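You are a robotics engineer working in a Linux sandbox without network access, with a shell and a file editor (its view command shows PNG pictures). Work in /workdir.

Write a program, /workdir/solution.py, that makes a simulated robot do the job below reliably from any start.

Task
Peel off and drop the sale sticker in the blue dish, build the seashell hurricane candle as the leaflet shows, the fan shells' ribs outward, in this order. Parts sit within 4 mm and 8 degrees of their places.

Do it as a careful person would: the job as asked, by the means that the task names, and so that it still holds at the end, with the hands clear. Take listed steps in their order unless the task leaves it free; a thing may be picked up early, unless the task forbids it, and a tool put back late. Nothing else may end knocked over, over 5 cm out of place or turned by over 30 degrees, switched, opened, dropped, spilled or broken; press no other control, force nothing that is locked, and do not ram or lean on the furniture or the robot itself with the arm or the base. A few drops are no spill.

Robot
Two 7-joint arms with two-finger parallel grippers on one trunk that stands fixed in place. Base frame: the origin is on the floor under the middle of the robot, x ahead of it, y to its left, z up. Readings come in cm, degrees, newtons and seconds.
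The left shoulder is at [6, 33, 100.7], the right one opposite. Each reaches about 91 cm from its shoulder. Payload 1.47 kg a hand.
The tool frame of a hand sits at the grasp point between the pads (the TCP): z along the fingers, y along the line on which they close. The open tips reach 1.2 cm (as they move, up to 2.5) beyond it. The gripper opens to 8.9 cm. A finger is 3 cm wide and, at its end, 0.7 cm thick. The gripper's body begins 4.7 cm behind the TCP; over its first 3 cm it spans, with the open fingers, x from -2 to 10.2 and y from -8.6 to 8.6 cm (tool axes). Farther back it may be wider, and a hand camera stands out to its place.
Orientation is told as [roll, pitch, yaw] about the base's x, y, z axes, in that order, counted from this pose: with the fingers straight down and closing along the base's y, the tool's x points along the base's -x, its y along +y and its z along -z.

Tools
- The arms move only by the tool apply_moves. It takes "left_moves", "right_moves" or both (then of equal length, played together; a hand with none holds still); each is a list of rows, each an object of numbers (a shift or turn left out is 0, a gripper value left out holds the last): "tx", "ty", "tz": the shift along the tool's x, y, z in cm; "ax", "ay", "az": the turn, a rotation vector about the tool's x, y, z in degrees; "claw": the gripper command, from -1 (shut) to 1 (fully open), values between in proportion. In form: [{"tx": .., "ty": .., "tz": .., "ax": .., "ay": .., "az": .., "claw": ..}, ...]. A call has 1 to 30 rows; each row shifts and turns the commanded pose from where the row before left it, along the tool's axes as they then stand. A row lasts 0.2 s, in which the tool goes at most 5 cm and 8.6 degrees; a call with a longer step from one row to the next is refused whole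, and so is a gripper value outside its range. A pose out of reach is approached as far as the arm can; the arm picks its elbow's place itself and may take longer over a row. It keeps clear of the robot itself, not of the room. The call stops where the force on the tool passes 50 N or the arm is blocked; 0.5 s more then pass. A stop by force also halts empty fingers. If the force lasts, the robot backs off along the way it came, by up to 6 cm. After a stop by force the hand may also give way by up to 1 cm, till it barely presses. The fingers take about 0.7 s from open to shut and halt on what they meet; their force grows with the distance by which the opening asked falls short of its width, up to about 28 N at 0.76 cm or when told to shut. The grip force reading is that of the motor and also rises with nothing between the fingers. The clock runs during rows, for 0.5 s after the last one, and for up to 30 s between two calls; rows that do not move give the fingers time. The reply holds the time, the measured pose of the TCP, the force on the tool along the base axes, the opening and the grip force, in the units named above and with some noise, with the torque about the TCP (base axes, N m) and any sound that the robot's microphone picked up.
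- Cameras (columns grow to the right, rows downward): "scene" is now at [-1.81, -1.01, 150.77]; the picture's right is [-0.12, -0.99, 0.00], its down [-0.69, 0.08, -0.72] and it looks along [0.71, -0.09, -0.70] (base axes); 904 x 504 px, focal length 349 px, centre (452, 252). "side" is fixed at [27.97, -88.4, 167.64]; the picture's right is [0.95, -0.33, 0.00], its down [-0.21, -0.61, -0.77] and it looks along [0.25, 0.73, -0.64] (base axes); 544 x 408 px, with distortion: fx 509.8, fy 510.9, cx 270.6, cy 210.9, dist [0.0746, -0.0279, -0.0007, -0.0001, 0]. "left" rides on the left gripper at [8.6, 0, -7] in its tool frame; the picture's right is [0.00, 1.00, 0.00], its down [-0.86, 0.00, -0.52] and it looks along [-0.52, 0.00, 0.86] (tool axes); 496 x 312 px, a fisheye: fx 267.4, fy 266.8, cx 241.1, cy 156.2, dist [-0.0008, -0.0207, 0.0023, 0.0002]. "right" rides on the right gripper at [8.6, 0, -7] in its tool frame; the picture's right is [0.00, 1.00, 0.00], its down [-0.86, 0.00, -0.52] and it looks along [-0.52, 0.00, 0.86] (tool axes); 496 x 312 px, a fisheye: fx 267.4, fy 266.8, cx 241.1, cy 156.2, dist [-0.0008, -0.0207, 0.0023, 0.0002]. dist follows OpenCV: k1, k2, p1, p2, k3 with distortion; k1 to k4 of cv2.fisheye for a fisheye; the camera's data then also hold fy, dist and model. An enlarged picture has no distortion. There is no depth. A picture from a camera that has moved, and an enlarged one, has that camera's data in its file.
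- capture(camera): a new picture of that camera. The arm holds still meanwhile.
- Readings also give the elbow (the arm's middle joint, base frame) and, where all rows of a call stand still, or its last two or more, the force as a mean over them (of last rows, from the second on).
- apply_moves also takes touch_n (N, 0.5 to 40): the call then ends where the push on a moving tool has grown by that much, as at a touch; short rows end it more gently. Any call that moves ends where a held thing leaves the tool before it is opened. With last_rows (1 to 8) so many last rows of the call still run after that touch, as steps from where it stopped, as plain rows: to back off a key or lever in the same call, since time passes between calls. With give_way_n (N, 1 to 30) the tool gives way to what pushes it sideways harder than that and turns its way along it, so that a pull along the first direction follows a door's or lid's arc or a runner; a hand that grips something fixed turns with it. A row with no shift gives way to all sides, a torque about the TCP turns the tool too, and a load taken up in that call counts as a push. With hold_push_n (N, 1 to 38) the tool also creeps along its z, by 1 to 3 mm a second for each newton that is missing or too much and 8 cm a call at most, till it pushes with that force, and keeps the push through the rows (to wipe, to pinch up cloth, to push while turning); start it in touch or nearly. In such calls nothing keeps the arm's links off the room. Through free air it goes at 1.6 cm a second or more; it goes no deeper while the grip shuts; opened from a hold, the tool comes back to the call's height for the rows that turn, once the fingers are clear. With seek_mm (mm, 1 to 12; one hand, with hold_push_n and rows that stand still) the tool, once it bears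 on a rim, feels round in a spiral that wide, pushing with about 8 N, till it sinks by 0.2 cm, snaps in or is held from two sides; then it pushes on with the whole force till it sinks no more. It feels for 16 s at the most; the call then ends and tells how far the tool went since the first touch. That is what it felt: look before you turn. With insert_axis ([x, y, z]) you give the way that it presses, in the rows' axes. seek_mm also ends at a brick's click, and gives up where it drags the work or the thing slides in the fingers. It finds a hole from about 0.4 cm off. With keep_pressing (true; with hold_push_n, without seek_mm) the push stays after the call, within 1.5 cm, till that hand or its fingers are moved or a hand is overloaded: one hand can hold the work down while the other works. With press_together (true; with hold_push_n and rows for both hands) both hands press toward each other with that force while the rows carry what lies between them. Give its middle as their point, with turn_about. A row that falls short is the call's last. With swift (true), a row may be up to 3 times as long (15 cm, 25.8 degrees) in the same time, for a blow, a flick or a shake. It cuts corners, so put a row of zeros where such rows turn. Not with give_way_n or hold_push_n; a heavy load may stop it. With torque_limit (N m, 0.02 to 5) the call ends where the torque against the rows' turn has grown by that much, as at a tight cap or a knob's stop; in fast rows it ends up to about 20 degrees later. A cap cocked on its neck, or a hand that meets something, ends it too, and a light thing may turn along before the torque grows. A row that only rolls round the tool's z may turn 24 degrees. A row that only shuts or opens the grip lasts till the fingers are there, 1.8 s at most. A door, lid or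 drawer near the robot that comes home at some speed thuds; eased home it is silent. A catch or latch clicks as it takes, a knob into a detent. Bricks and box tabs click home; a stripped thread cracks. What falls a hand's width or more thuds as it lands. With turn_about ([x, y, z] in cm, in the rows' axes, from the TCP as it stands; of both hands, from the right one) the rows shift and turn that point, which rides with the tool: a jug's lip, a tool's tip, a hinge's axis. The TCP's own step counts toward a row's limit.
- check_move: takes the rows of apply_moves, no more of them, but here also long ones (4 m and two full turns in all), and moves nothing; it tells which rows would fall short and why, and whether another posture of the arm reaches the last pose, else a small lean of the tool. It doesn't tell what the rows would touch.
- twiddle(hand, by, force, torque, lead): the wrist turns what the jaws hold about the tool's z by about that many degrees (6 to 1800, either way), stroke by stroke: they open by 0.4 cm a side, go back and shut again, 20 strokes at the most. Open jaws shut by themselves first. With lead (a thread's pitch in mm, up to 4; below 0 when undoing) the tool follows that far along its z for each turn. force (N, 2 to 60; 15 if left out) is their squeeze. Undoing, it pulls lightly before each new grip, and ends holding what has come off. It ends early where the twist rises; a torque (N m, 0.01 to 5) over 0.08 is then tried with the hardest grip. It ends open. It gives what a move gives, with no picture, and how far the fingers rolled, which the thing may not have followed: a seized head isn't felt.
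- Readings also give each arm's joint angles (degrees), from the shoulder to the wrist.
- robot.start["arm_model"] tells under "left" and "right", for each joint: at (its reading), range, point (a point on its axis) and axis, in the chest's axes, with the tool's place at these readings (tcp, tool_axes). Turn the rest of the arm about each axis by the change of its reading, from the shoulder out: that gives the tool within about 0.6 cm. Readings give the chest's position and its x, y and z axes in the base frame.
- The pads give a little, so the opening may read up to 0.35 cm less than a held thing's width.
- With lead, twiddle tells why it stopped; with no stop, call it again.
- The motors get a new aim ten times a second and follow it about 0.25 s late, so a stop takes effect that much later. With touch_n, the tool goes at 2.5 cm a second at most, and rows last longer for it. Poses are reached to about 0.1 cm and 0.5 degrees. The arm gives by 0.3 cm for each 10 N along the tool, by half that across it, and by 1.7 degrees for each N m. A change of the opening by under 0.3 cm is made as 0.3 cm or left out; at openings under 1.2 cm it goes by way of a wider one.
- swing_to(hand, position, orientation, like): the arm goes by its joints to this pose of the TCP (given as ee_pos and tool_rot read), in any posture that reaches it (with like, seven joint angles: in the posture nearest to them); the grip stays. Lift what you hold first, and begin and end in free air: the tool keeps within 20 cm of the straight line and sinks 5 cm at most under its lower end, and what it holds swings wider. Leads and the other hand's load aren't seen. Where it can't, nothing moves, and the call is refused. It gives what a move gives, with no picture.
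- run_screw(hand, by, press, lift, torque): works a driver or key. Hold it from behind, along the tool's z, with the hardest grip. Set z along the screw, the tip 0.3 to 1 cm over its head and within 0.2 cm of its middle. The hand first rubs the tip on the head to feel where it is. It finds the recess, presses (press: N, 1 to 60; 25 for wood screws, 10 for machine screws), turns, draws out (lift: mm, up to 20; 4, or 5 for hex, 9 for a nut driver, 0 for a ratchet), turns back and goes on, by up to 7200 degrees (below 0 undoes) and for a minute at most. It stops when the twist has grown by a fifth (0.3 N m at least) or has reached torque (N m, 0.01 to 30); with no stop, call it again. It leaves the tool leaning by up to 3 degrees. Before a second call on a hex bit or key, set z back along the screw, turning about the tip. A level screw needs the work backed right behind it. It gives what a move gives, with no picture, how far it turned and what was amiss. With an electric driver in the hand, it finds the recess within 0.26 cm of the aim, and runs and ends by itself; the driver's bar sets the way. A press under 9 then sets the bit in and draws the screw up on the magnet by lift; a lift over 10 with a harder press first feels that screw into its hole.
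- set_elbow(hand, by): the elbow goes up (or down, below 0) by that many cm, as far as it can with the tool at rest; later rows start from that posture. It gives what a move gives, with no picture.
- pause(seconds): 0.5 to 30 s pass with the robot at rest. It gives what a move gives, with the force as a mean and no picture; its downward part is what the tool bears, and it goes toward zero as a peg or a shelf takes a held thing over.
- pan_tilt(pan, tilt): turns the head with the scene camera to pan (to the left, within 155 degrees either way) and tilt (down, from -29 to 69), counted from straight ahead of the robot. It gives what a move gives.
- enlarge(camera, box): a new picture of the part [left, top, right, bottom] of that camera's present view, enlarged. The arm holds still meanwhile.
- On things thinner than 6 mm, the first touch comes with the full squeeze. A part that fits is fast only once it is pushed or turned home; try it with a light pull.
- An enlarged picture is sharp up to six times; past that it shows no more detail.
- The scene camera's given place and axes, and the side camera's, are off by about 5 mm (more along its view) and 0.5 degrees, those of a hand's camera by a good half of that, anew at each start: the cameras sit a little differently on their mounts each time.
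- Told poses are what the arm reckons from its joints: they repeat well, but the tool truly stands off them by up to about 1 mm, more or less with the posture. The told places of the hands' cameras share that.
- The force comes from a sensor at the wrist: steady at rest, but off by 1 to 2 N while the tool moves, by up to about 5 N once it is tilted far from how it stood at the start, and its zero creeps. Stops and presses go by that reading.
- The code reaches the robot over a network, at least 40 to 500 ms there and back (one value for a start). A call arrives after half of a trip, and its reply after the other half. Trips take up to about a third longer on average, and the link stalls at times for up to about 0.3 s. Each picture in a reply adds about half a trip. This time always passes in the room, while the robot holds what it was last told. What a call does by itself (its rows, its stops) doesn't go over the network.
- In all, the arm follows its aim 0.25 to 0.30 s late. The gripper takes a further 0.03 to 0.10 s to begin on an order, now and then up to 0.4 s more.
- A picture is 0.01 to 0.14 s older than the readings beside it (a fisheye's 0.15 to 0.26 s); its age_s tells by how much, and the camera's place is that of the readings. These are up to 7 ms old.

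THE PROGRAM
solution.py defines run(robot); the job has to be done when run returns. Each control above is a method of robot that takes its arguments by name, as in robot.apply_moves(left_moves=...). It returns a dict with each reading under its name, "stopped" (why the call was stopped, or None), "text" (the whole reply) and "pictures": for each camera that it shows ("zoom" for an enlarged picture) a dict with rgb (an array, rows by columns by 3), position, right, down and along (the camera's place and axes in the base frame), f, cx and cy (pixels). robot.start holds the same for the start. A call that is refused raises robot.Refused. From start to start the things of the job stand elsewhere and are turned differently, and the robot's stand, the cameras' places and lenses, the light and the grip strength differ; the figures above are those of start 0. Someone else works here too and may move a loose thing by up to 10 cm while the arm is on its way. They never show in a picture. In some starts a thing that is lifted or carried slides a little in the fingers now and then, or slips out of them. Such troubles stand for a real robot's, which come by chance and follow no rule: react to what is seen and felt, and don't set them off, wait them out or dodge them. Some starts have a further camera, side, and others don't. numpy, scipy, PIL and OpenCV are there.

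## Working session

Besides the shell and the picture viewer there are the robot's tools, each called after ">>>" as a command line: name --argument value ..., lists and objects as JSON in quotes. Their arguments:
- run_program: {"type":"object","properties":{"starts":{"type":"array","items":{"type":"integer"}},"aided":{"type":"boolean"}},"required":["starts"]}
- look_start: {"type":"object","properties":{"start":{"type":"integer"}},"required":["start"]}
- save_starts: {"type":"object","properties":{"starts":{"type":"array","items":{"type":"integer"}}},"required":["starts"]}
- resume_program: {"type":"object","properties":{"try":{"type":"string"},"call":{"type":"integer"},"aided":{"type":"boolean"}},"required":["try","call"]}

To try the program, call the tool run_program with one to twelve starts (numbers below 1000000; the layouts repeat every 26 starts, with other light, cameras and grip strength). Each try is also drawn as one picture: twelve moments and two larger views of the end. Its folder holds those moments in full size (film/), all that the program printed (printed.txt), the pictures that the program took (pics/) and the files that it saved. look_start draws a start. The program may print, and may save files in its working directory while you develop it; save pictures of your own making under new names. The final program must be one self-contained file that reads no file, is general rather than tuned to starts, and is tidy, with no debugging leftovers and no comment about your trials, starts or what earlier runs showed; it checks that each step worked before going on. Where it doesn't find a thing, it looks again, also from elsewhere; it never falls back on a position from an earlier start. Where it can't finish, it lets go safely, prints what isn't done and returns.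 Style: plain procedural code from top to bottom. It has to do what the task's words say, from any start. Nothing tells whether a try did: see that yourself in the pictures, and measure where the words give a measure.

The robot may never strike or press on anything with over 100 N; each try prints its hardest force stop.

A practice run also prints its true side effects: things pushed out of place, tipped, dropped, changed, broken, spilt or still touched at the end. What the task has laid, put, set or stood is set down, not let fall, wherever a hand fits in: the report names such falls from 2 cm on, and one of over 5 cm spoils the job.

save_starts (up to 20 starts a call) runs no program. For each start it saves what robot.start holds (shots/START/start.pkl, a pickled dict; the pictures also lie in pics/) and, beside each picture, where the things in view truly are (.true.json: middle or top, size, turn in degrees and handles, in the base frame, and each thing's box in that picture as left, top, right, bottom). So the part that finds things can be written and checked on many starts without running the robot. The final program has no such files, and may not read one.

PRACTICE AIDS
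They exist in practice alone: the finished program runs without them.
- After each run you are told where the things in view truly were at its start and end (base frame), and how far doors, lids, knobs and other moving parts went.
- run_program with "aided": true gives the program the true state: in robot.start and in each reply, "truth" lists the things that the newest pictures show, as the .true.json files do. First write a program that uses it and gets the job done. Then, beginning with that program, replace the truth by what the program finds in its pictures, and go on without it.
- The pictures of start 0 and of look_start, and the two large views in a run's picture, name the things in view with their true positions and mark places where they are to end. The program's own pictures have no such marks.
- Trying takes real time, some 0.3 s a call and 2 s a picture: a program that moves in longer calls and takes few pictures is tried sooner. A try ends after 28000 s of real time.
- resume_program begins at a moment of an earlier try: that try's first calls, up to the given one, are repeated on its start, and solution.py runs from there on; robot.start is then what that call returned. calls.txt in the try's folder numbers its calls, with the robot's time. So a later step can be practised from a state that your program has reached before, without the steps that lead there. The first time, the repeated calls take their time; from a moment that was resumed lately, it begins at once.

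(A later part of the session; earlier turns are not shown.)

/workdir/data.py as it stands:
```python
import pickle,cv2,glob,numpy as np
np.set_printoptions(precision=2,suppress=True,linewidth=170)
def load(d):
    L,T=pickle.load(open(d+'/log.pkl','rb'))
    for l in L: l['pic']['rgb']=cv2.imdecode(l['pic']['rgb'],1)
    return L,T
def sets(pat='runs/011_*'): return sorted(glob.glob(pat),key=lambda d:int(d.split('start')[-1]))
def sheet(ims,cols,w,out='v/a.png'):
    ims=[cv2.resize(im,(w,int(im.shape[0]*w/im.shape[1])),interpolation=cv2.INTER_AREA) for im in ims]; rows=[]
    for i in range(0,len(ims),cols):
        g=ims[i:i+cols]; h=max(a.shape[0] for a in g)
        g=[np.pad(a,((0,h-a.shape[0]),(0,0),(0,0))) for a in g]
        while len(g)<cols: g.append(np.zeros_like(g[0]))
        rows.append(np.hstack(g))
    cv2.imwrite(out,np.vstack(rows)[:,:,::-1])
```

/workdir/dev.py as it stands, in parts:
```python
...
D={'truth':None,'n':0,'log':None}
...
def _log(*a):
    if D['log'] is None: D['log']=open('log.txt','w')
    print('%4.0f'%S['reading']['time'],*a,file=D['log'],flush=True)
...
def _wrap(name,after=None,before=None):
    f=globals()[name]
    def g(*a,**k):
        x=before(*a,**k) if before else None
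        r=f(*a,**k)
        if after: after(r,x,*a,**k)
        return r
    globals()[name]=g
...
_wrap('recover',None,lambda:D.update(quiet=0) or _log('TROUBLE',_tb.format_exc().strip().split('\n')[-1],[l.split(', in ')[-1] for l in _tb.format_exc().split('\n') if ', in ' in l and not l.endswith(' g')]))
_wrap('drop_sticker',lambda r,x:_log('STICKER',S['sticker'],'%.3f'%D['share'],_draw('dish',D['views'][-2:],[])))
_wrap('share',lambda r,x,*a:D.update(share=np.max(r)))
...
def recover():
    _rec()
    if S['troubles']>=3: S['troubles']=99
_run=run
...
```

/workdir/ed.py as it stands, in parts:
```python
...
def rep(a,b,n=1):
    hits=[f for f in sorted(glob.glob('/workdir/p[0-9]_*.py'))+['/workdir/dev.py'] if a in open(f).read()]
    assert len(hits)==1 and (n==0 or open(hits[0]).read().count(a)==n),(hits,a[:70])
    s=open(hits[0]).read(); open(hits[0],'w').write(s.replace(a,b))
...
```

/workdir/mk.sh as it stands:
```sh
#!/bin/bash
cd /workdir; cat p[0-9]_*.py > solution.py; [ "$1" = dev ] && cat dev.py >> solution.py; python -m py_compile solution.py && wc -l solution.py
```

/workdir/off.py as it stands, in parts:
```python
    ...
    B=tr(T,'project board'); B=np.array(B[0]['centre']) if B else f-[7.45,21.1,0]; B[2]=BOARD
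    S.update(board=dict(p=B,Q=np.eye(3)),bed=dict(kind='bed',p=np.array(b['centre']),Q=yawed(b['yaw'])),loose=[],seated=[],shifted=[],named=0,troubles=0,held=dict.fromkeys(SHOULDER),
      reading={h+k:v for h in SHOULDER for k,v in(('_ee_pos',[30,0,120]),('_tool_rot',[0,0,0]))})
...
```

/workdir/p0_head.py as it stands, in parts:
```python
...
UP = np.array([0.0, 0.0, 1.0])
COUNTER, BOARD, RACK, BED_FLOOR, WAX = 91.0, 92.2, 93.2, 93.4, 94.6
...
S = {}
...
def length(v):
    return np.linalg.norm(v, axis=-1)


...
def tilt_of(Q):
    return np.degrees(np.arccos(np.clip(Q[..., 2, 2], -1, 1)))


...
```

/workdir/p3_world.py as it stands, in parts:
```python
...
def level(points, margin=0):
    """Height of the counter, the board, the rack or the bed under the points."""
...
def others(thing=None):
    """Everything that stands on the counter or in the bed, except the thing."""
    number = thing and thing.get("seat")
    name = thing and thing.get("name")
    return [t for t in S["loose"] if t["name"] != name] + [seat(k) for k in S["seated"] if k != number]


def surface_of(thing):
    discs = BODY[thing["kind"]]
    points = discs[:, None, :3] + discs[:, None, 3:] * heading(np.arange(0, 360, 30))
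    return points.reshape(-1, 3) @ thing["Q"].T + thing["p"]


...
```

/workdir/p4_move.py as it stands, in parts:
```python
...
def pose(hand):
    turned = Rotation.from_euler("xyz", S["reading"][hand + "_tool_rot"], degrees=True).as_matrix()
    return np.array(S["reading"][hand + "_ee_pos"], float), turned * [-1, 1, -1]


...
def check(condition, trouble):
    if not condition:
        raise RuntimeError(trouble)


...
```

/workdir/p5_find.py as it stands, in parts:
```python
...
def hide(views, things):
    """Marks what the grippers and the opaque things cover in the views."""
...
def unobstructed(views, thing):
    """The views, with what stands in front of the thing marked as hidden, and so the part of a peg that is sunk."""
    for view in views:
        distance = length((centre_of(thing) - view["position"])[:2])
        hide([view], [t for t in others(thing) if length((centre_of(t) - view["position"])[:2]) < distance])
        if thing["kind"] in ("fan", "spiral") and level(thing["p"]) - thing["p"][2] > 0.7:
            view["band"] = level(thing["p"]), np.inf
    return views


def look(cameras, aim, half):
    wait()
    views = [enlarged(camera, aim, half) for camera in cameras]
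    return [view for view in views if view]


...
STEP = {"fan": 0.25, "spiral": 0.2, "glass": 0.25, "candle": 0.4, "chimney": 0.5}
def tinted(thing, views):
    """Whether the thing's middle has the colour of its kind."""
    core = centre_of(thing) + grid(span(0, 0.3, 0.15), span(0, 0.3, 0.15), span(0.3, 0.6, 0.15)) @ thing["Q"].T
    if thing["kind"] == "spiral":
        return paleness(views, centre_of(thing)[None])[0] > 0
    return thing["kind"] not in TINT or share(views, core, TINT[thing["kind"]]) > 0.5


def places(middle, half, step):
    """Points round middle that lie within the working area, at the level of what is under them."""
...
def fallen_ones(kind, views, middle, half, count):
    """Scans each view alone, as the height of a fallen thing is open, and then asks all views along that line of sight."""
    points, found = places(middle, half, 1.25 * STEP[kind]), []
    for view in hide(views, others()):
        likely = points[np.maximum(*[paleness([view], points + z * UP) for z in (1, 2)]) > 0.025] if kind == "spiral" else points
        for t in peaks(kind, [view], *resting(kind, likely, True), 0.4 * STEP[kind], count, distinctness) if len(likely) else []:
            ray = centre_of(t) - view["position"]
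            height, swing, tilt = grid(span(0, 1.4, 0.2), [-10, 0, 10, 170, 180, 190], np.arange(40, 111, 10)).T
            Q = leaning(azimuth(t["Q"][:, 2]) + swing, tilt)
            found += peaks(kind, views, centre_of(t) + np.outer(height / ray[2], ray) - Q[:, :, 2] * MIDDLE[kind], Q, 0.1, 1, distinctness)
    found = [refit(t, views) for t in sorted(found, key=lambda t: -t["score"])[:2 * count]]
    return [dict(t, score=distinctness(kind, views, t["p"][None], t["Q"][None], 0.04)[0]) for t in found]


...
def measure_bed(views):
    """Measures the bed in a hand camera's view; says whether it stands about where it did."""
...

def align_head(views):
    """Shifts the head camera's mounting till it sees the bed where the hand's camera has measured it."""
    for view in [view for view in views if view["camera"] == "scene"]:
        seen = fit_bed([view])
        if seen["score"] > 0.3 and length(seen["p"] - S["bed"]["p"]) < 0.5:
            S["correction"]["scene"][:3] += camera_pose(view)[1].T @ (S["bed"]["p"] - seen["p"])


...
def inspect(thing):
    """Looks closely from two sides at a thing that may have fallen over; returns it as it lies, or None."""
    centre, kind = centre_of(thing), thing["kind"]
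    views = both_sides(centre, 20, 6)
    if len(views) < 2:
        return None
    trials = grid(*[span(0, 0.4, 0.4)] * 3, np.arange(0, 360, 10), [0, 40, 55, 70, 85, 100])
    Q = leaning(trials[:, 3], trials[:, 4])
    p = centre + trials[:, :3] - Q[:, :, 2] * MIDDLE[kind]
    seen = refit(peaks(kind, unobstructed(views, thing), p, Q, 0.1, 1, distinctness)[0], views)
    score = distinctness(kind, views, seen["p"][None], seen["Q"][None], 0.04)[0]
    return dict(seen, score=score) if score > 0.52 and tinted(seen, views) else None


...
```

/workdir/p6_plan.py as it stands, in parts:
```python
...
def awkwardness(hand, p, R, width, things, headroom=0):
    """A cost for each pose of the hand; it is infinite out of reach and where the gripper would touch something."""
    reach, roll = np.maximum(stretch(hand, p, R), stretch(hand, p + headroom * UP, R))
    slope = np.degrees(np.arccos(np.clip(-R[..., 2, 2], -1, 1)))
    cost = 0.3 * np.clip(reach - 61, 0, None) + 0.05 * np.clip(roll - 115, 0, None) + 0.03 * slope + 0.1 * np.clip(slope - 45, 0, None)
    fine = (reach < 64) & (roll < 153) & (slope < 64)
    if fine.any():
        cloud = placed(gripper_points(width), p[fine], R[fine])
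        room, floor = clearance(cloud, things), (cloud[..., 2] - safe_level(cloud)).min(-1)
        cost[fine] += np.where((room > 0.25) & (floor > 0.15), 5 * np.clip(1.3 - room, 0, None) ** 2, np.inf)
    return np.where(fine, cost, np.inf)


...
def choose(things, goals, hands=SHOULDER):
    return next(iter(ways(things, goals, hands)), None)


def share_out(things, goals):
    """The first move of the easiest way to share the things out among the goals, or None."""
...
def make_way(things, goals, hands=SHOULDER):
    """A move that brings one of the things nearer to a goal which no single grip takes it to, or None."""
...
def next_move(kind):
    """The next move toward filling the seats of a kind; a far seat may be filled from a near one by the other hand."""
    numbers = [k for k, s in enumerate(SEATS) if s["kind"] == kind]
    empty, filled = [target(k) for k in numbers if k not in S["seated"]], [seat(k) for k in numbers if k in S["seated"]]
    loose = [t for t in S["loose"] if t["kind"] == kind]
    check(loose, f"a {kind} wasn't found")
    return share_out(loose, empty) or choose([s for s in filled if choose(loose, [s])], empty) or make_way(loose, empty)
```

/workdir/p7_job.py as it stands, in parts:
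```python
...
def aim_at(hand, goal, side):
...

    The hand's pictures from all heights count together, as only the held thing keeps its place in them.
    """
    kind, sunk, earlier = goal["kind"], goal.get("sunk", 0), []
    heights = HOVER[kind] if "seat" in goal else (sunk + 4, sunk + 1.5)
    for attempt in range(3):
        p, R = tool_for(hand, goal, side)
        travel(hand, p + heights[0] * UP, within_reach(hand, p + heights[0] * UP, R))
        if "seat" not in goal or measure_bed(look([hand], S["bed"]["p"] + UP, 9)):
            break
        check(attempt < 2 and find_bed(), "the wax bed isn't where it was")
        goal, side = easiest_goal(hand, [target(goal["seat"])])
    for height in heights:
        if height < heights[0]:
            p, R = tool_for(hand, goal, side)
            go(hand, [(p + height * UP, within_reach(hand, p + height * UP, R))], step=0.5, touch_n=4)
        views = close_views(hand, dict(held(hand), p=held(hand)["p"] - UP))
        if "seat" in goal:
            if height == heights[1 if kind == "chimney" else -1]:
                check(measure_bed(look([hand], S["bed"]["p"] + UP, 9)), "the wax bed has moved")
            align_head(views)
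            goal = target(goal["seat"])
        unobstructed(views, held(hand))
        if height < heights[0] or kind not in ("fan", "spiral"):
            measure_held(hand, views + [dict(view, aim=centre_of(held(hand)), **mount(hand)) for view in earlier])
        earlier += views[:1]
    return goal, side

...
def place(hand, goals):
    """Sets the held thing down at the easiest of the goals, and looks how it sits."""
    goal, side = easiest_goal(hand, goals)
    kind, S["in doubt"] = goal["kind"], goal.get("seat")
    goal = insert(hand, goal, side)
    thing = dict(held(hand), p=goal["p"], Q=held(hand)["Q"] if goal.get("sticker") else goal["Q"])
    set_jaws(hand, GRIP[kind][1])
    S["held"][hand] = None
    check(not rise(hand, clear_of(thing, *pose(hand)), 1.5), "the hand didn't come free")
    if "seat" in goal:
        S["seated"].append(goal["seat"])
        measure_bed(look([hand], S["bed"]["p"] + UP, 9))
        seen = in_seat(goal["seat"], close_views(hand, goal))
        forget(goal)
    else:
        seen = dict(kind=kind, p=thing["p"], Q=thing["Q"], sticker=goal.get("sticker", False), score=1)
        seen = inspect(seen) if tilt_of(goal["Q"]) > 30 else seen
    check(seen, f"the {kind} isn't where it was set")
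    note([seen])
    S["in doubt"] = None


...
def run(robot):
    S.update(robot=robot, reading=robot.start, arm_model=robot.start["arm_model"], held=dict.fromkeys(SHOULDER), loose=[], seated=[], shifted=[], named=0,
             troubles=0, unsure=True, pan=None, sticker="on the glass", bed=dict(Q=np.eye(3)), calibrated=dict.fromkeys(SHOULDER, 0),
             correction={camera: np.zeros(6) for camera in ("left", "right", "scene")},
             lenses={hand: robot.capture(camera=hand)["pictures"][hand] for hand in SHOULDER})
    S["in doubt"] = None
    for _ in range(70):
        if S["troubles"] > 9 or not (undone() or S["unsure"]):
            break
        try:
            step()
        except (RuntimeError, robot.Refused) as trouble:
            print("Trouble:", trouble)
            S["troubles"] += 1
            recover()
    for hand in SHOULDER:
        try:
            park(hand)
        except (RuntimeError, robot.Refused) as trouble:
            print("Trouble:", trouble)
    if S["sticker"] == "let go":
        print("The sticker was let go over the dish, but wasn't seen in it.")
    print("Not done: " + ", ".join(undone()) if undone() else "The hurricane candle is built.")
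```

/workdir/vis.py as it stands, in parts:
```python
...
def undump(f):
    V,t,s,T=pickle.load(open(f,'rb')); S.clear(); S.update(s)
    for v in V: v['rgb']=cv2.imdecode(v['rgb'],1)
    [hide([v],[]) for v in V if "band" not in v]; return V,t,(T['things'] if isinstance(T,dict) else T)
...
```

View /workdir/v/a.png

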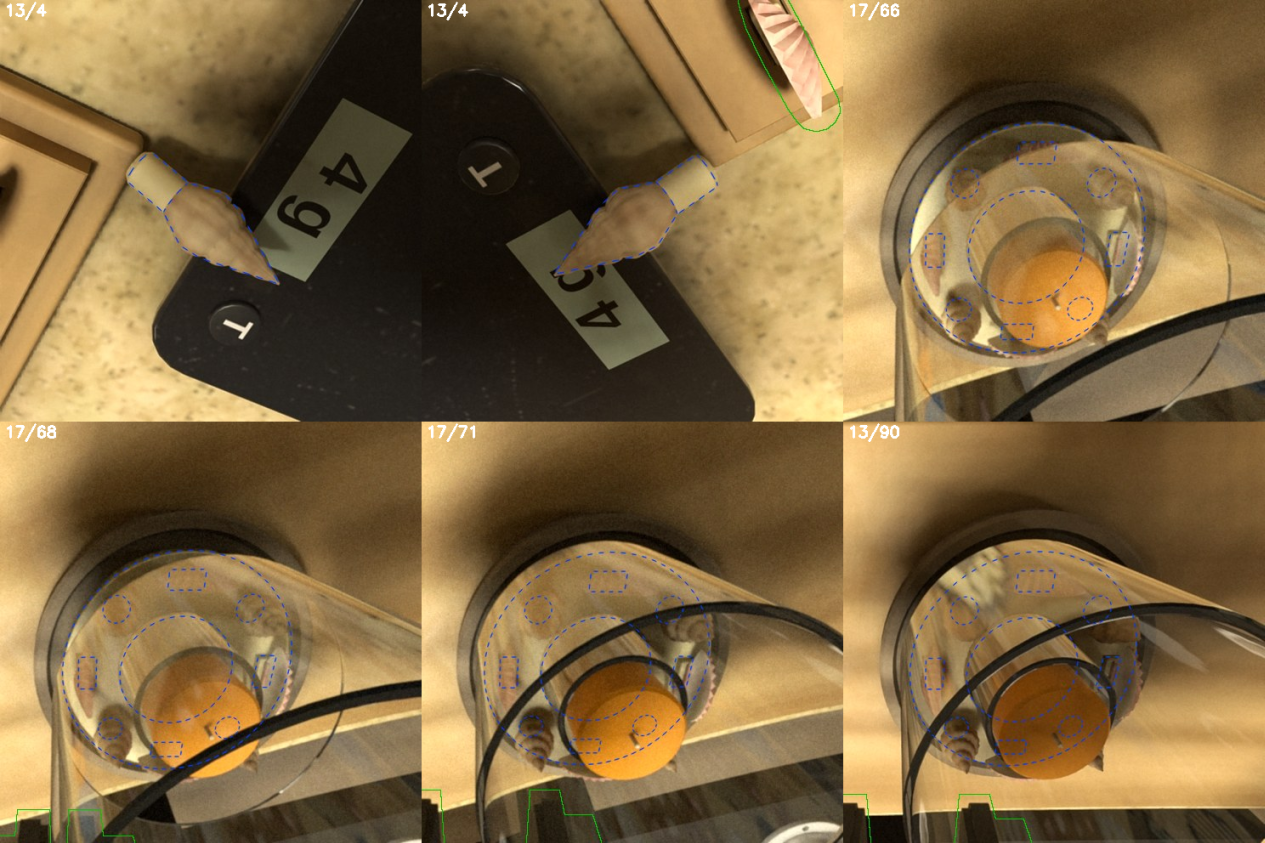

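```bash
cd /workdir && cat ed.py && cat > e6.py <<'E'
from ed import *
rep('''        if thing["kind"] in ("fan", "spiral") and level(thing["p"]) - thing["p"][2] > 0.7:''',
    '''        if thing["kind"] in ("fan", "spiral") and tilt_of(thing["Q"]) < 20 and 0.7 < level(thing["p"]) - thing["p"][2] < 1.7:''')
rep('''    points, found = places(middle, half, 1.25 * STEP[kind]), []
    for view in hide(views, others()):
''','''    points, found = places(middle, half, 1.25 * STEP[kind]), []
    if half > 15:
        points = points[length((points - S["bed"]["p"])[:, :2]) > 8.5]
    for view in hide(views, others()):
''')
rep('''    return dict(seen, score=score) if score > 0.52 and tinted(seen, views) else None''',
    '''    return dict(seen, score=score) if score > 0.52 and tinted(seen, views) and surface_of(seen)[:, 2].min() > COUNTER - 0.6 else None''')
rep('''    fine = (reach < 64) & (roll < 153) & (slope < 64)''','''    fine = (reach < 64) & (roll < 153) & (slope < 64 + 10 * S["slack"])''')
rep('''        cost[fine] += np.where((room > 0.25) & (floor > 0.15), 5 * np.clip(1.3 - room, 0, None) ** 2, np.inf)''',
    '''        squeeze = 5 * np.clip(1.3 - room, 0, None) ** 2 + 30 * np.clip(0.15 - floor, 0, None)
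        cost[fine] += np.where((room > 0.25 - 0.5 * S["slack"]) & (floor > 0.15 - S["slack"]), squeeze, np.inf)''')
rep('''    return share_out(loose, empty) or choose([s for s in filled if choose(loose, [s])], empty) or make_way(loose, empty)''',
    '''    for S["slack"] in (0, 0.25, 0.5):
        plan = share_out(loose, empty) or choose([s for s in filled if choose(loose, [s])], empty) or make_way(loose, empty)
        if plan:
            return plan''')
rep('''def align_head(views):''','''def track_bed(hand):
    """Measures the bed with the hand's camera, or else with the head's; says whether it stands about where it did."""
    return any(measure_bed(look([camera], S["bed"]["p"] + UP, 9)) for camera in (hand, "scene"))


def align_head(views):''')
rep('''if "seat" not in goal or measure_bed(look([hand], S["bed"]["p"] + UP, 9)):''','''if "seat" not in goal or track_bed(hand):''')
rep('''check(measure_bed(look([hand], S["bed"]["p"] + UP, 9)), "the wax bed has moved")''','''check(track_bed(hand), "the wax bed has moved")''')
rep('''        measure_bed(look([hand], S["bed"]["p"] + UP, 9))
        seen''','''        track_bed(hand)
        seen''')
rep('''             troubles=0, unsure=True,''','''             troubles=0, slack=0, doubted=None, unsure=True,''')
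rep('''    S["in doubt"] = None
    for _ in range(70):''','''    for _ in range(70):''')
E
python e6.py; sed -i 's/S\["in doubt"\]/S["doubted"]/g' p*.py; sed -i "s/named=0,troubles=0/named=0,slack=0,troubles=0/" off.py
python - <<'E'
s=open('/workdir/dev.py').read()
s=s.replace("if S['troubles']>=3","if S['troubles']>=5")
s=s.replace("_wrap('drop_sticker',lambda r,x:_log('STICKER',S['sticker'],'%.3f'%D['share'],","_wrap('drop_sticker',lambda r,x:_log('STICKER',S['sticker'],'%.3f'%D['share'],pose('left')[0],S['reading']['left_tool_rot'],[(t['name'][:7],t['centre']) for t in (D['truth']['things'] if isinstance(D['truth'],dict) else D['truth'] or []) if 'size' in t and ('sticker' in t['name'] or 'blue dish' in t['name'])],")
open('/workdir/dev.py','w').write(s)
E
sed -i 's/S.clear(); S.update(s)/S.clear(); S["slack"]=0; S.update(s)/' vis.py
./mk.sh dev; python off.py 13 8
```

```text
import glob
def rep(a,b,n=1):
    hits=[f for f in sorted(glob.glob('/workdir/p[0-9]_*.py'))+['/workdir/dev.py'] if a in open(f).read()]
    assert len(hits)==1 and (n==0 or open(hits[0]).read().count(a)==n),(hits,a[:70])
    s=open(hits[0]).read(); open(hits[0],'w').write(s.replace(a,b))
def func(name,new):
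    import re
    for f in sorted(glob.glob('/workdir/p[0-9]_*.py')):
        s=open(f).read(); m=re.search(r'^def %s\(.*?(?=^\S|\Z)'%name,s,re.S|re.M)
        if m:
            tail='\n\n' if m.end()<len(s) else ''
            open(f,'w').write(s[:m.start()]+(new.strip('\n')+'\n'+tail if new else '')+s[m.end():]); return
    assert 0,name
1714 solution.py
13 R:gl>air/12(6) L:fa>1(1) L:fa>0(1) L:fa>3(1) L:fa>2/12(8) L:sp>5(1) L:sp>4(1) L:sp>6(1) L:sp~65>spot/-48(15) L:sp>7(1) L:gl>8(4) L:ca>9(3) R:ch>10(0) 18s
8 R:gl>air/12(5) R:fa>1(1) L:fa>3(1) L:fa>0(2) L:fa>2(4) L:sp>5(1) L:sp>6(2) R:sp~45>4(7) L:roll[0. 1.]/-90(5) L:sp~89>lie/-84(25) L:sp~85>spot/-60(15) R:sp>7(1) R:gl>8(4) R:ca>9(3) R:ch>10(0) 54s
```

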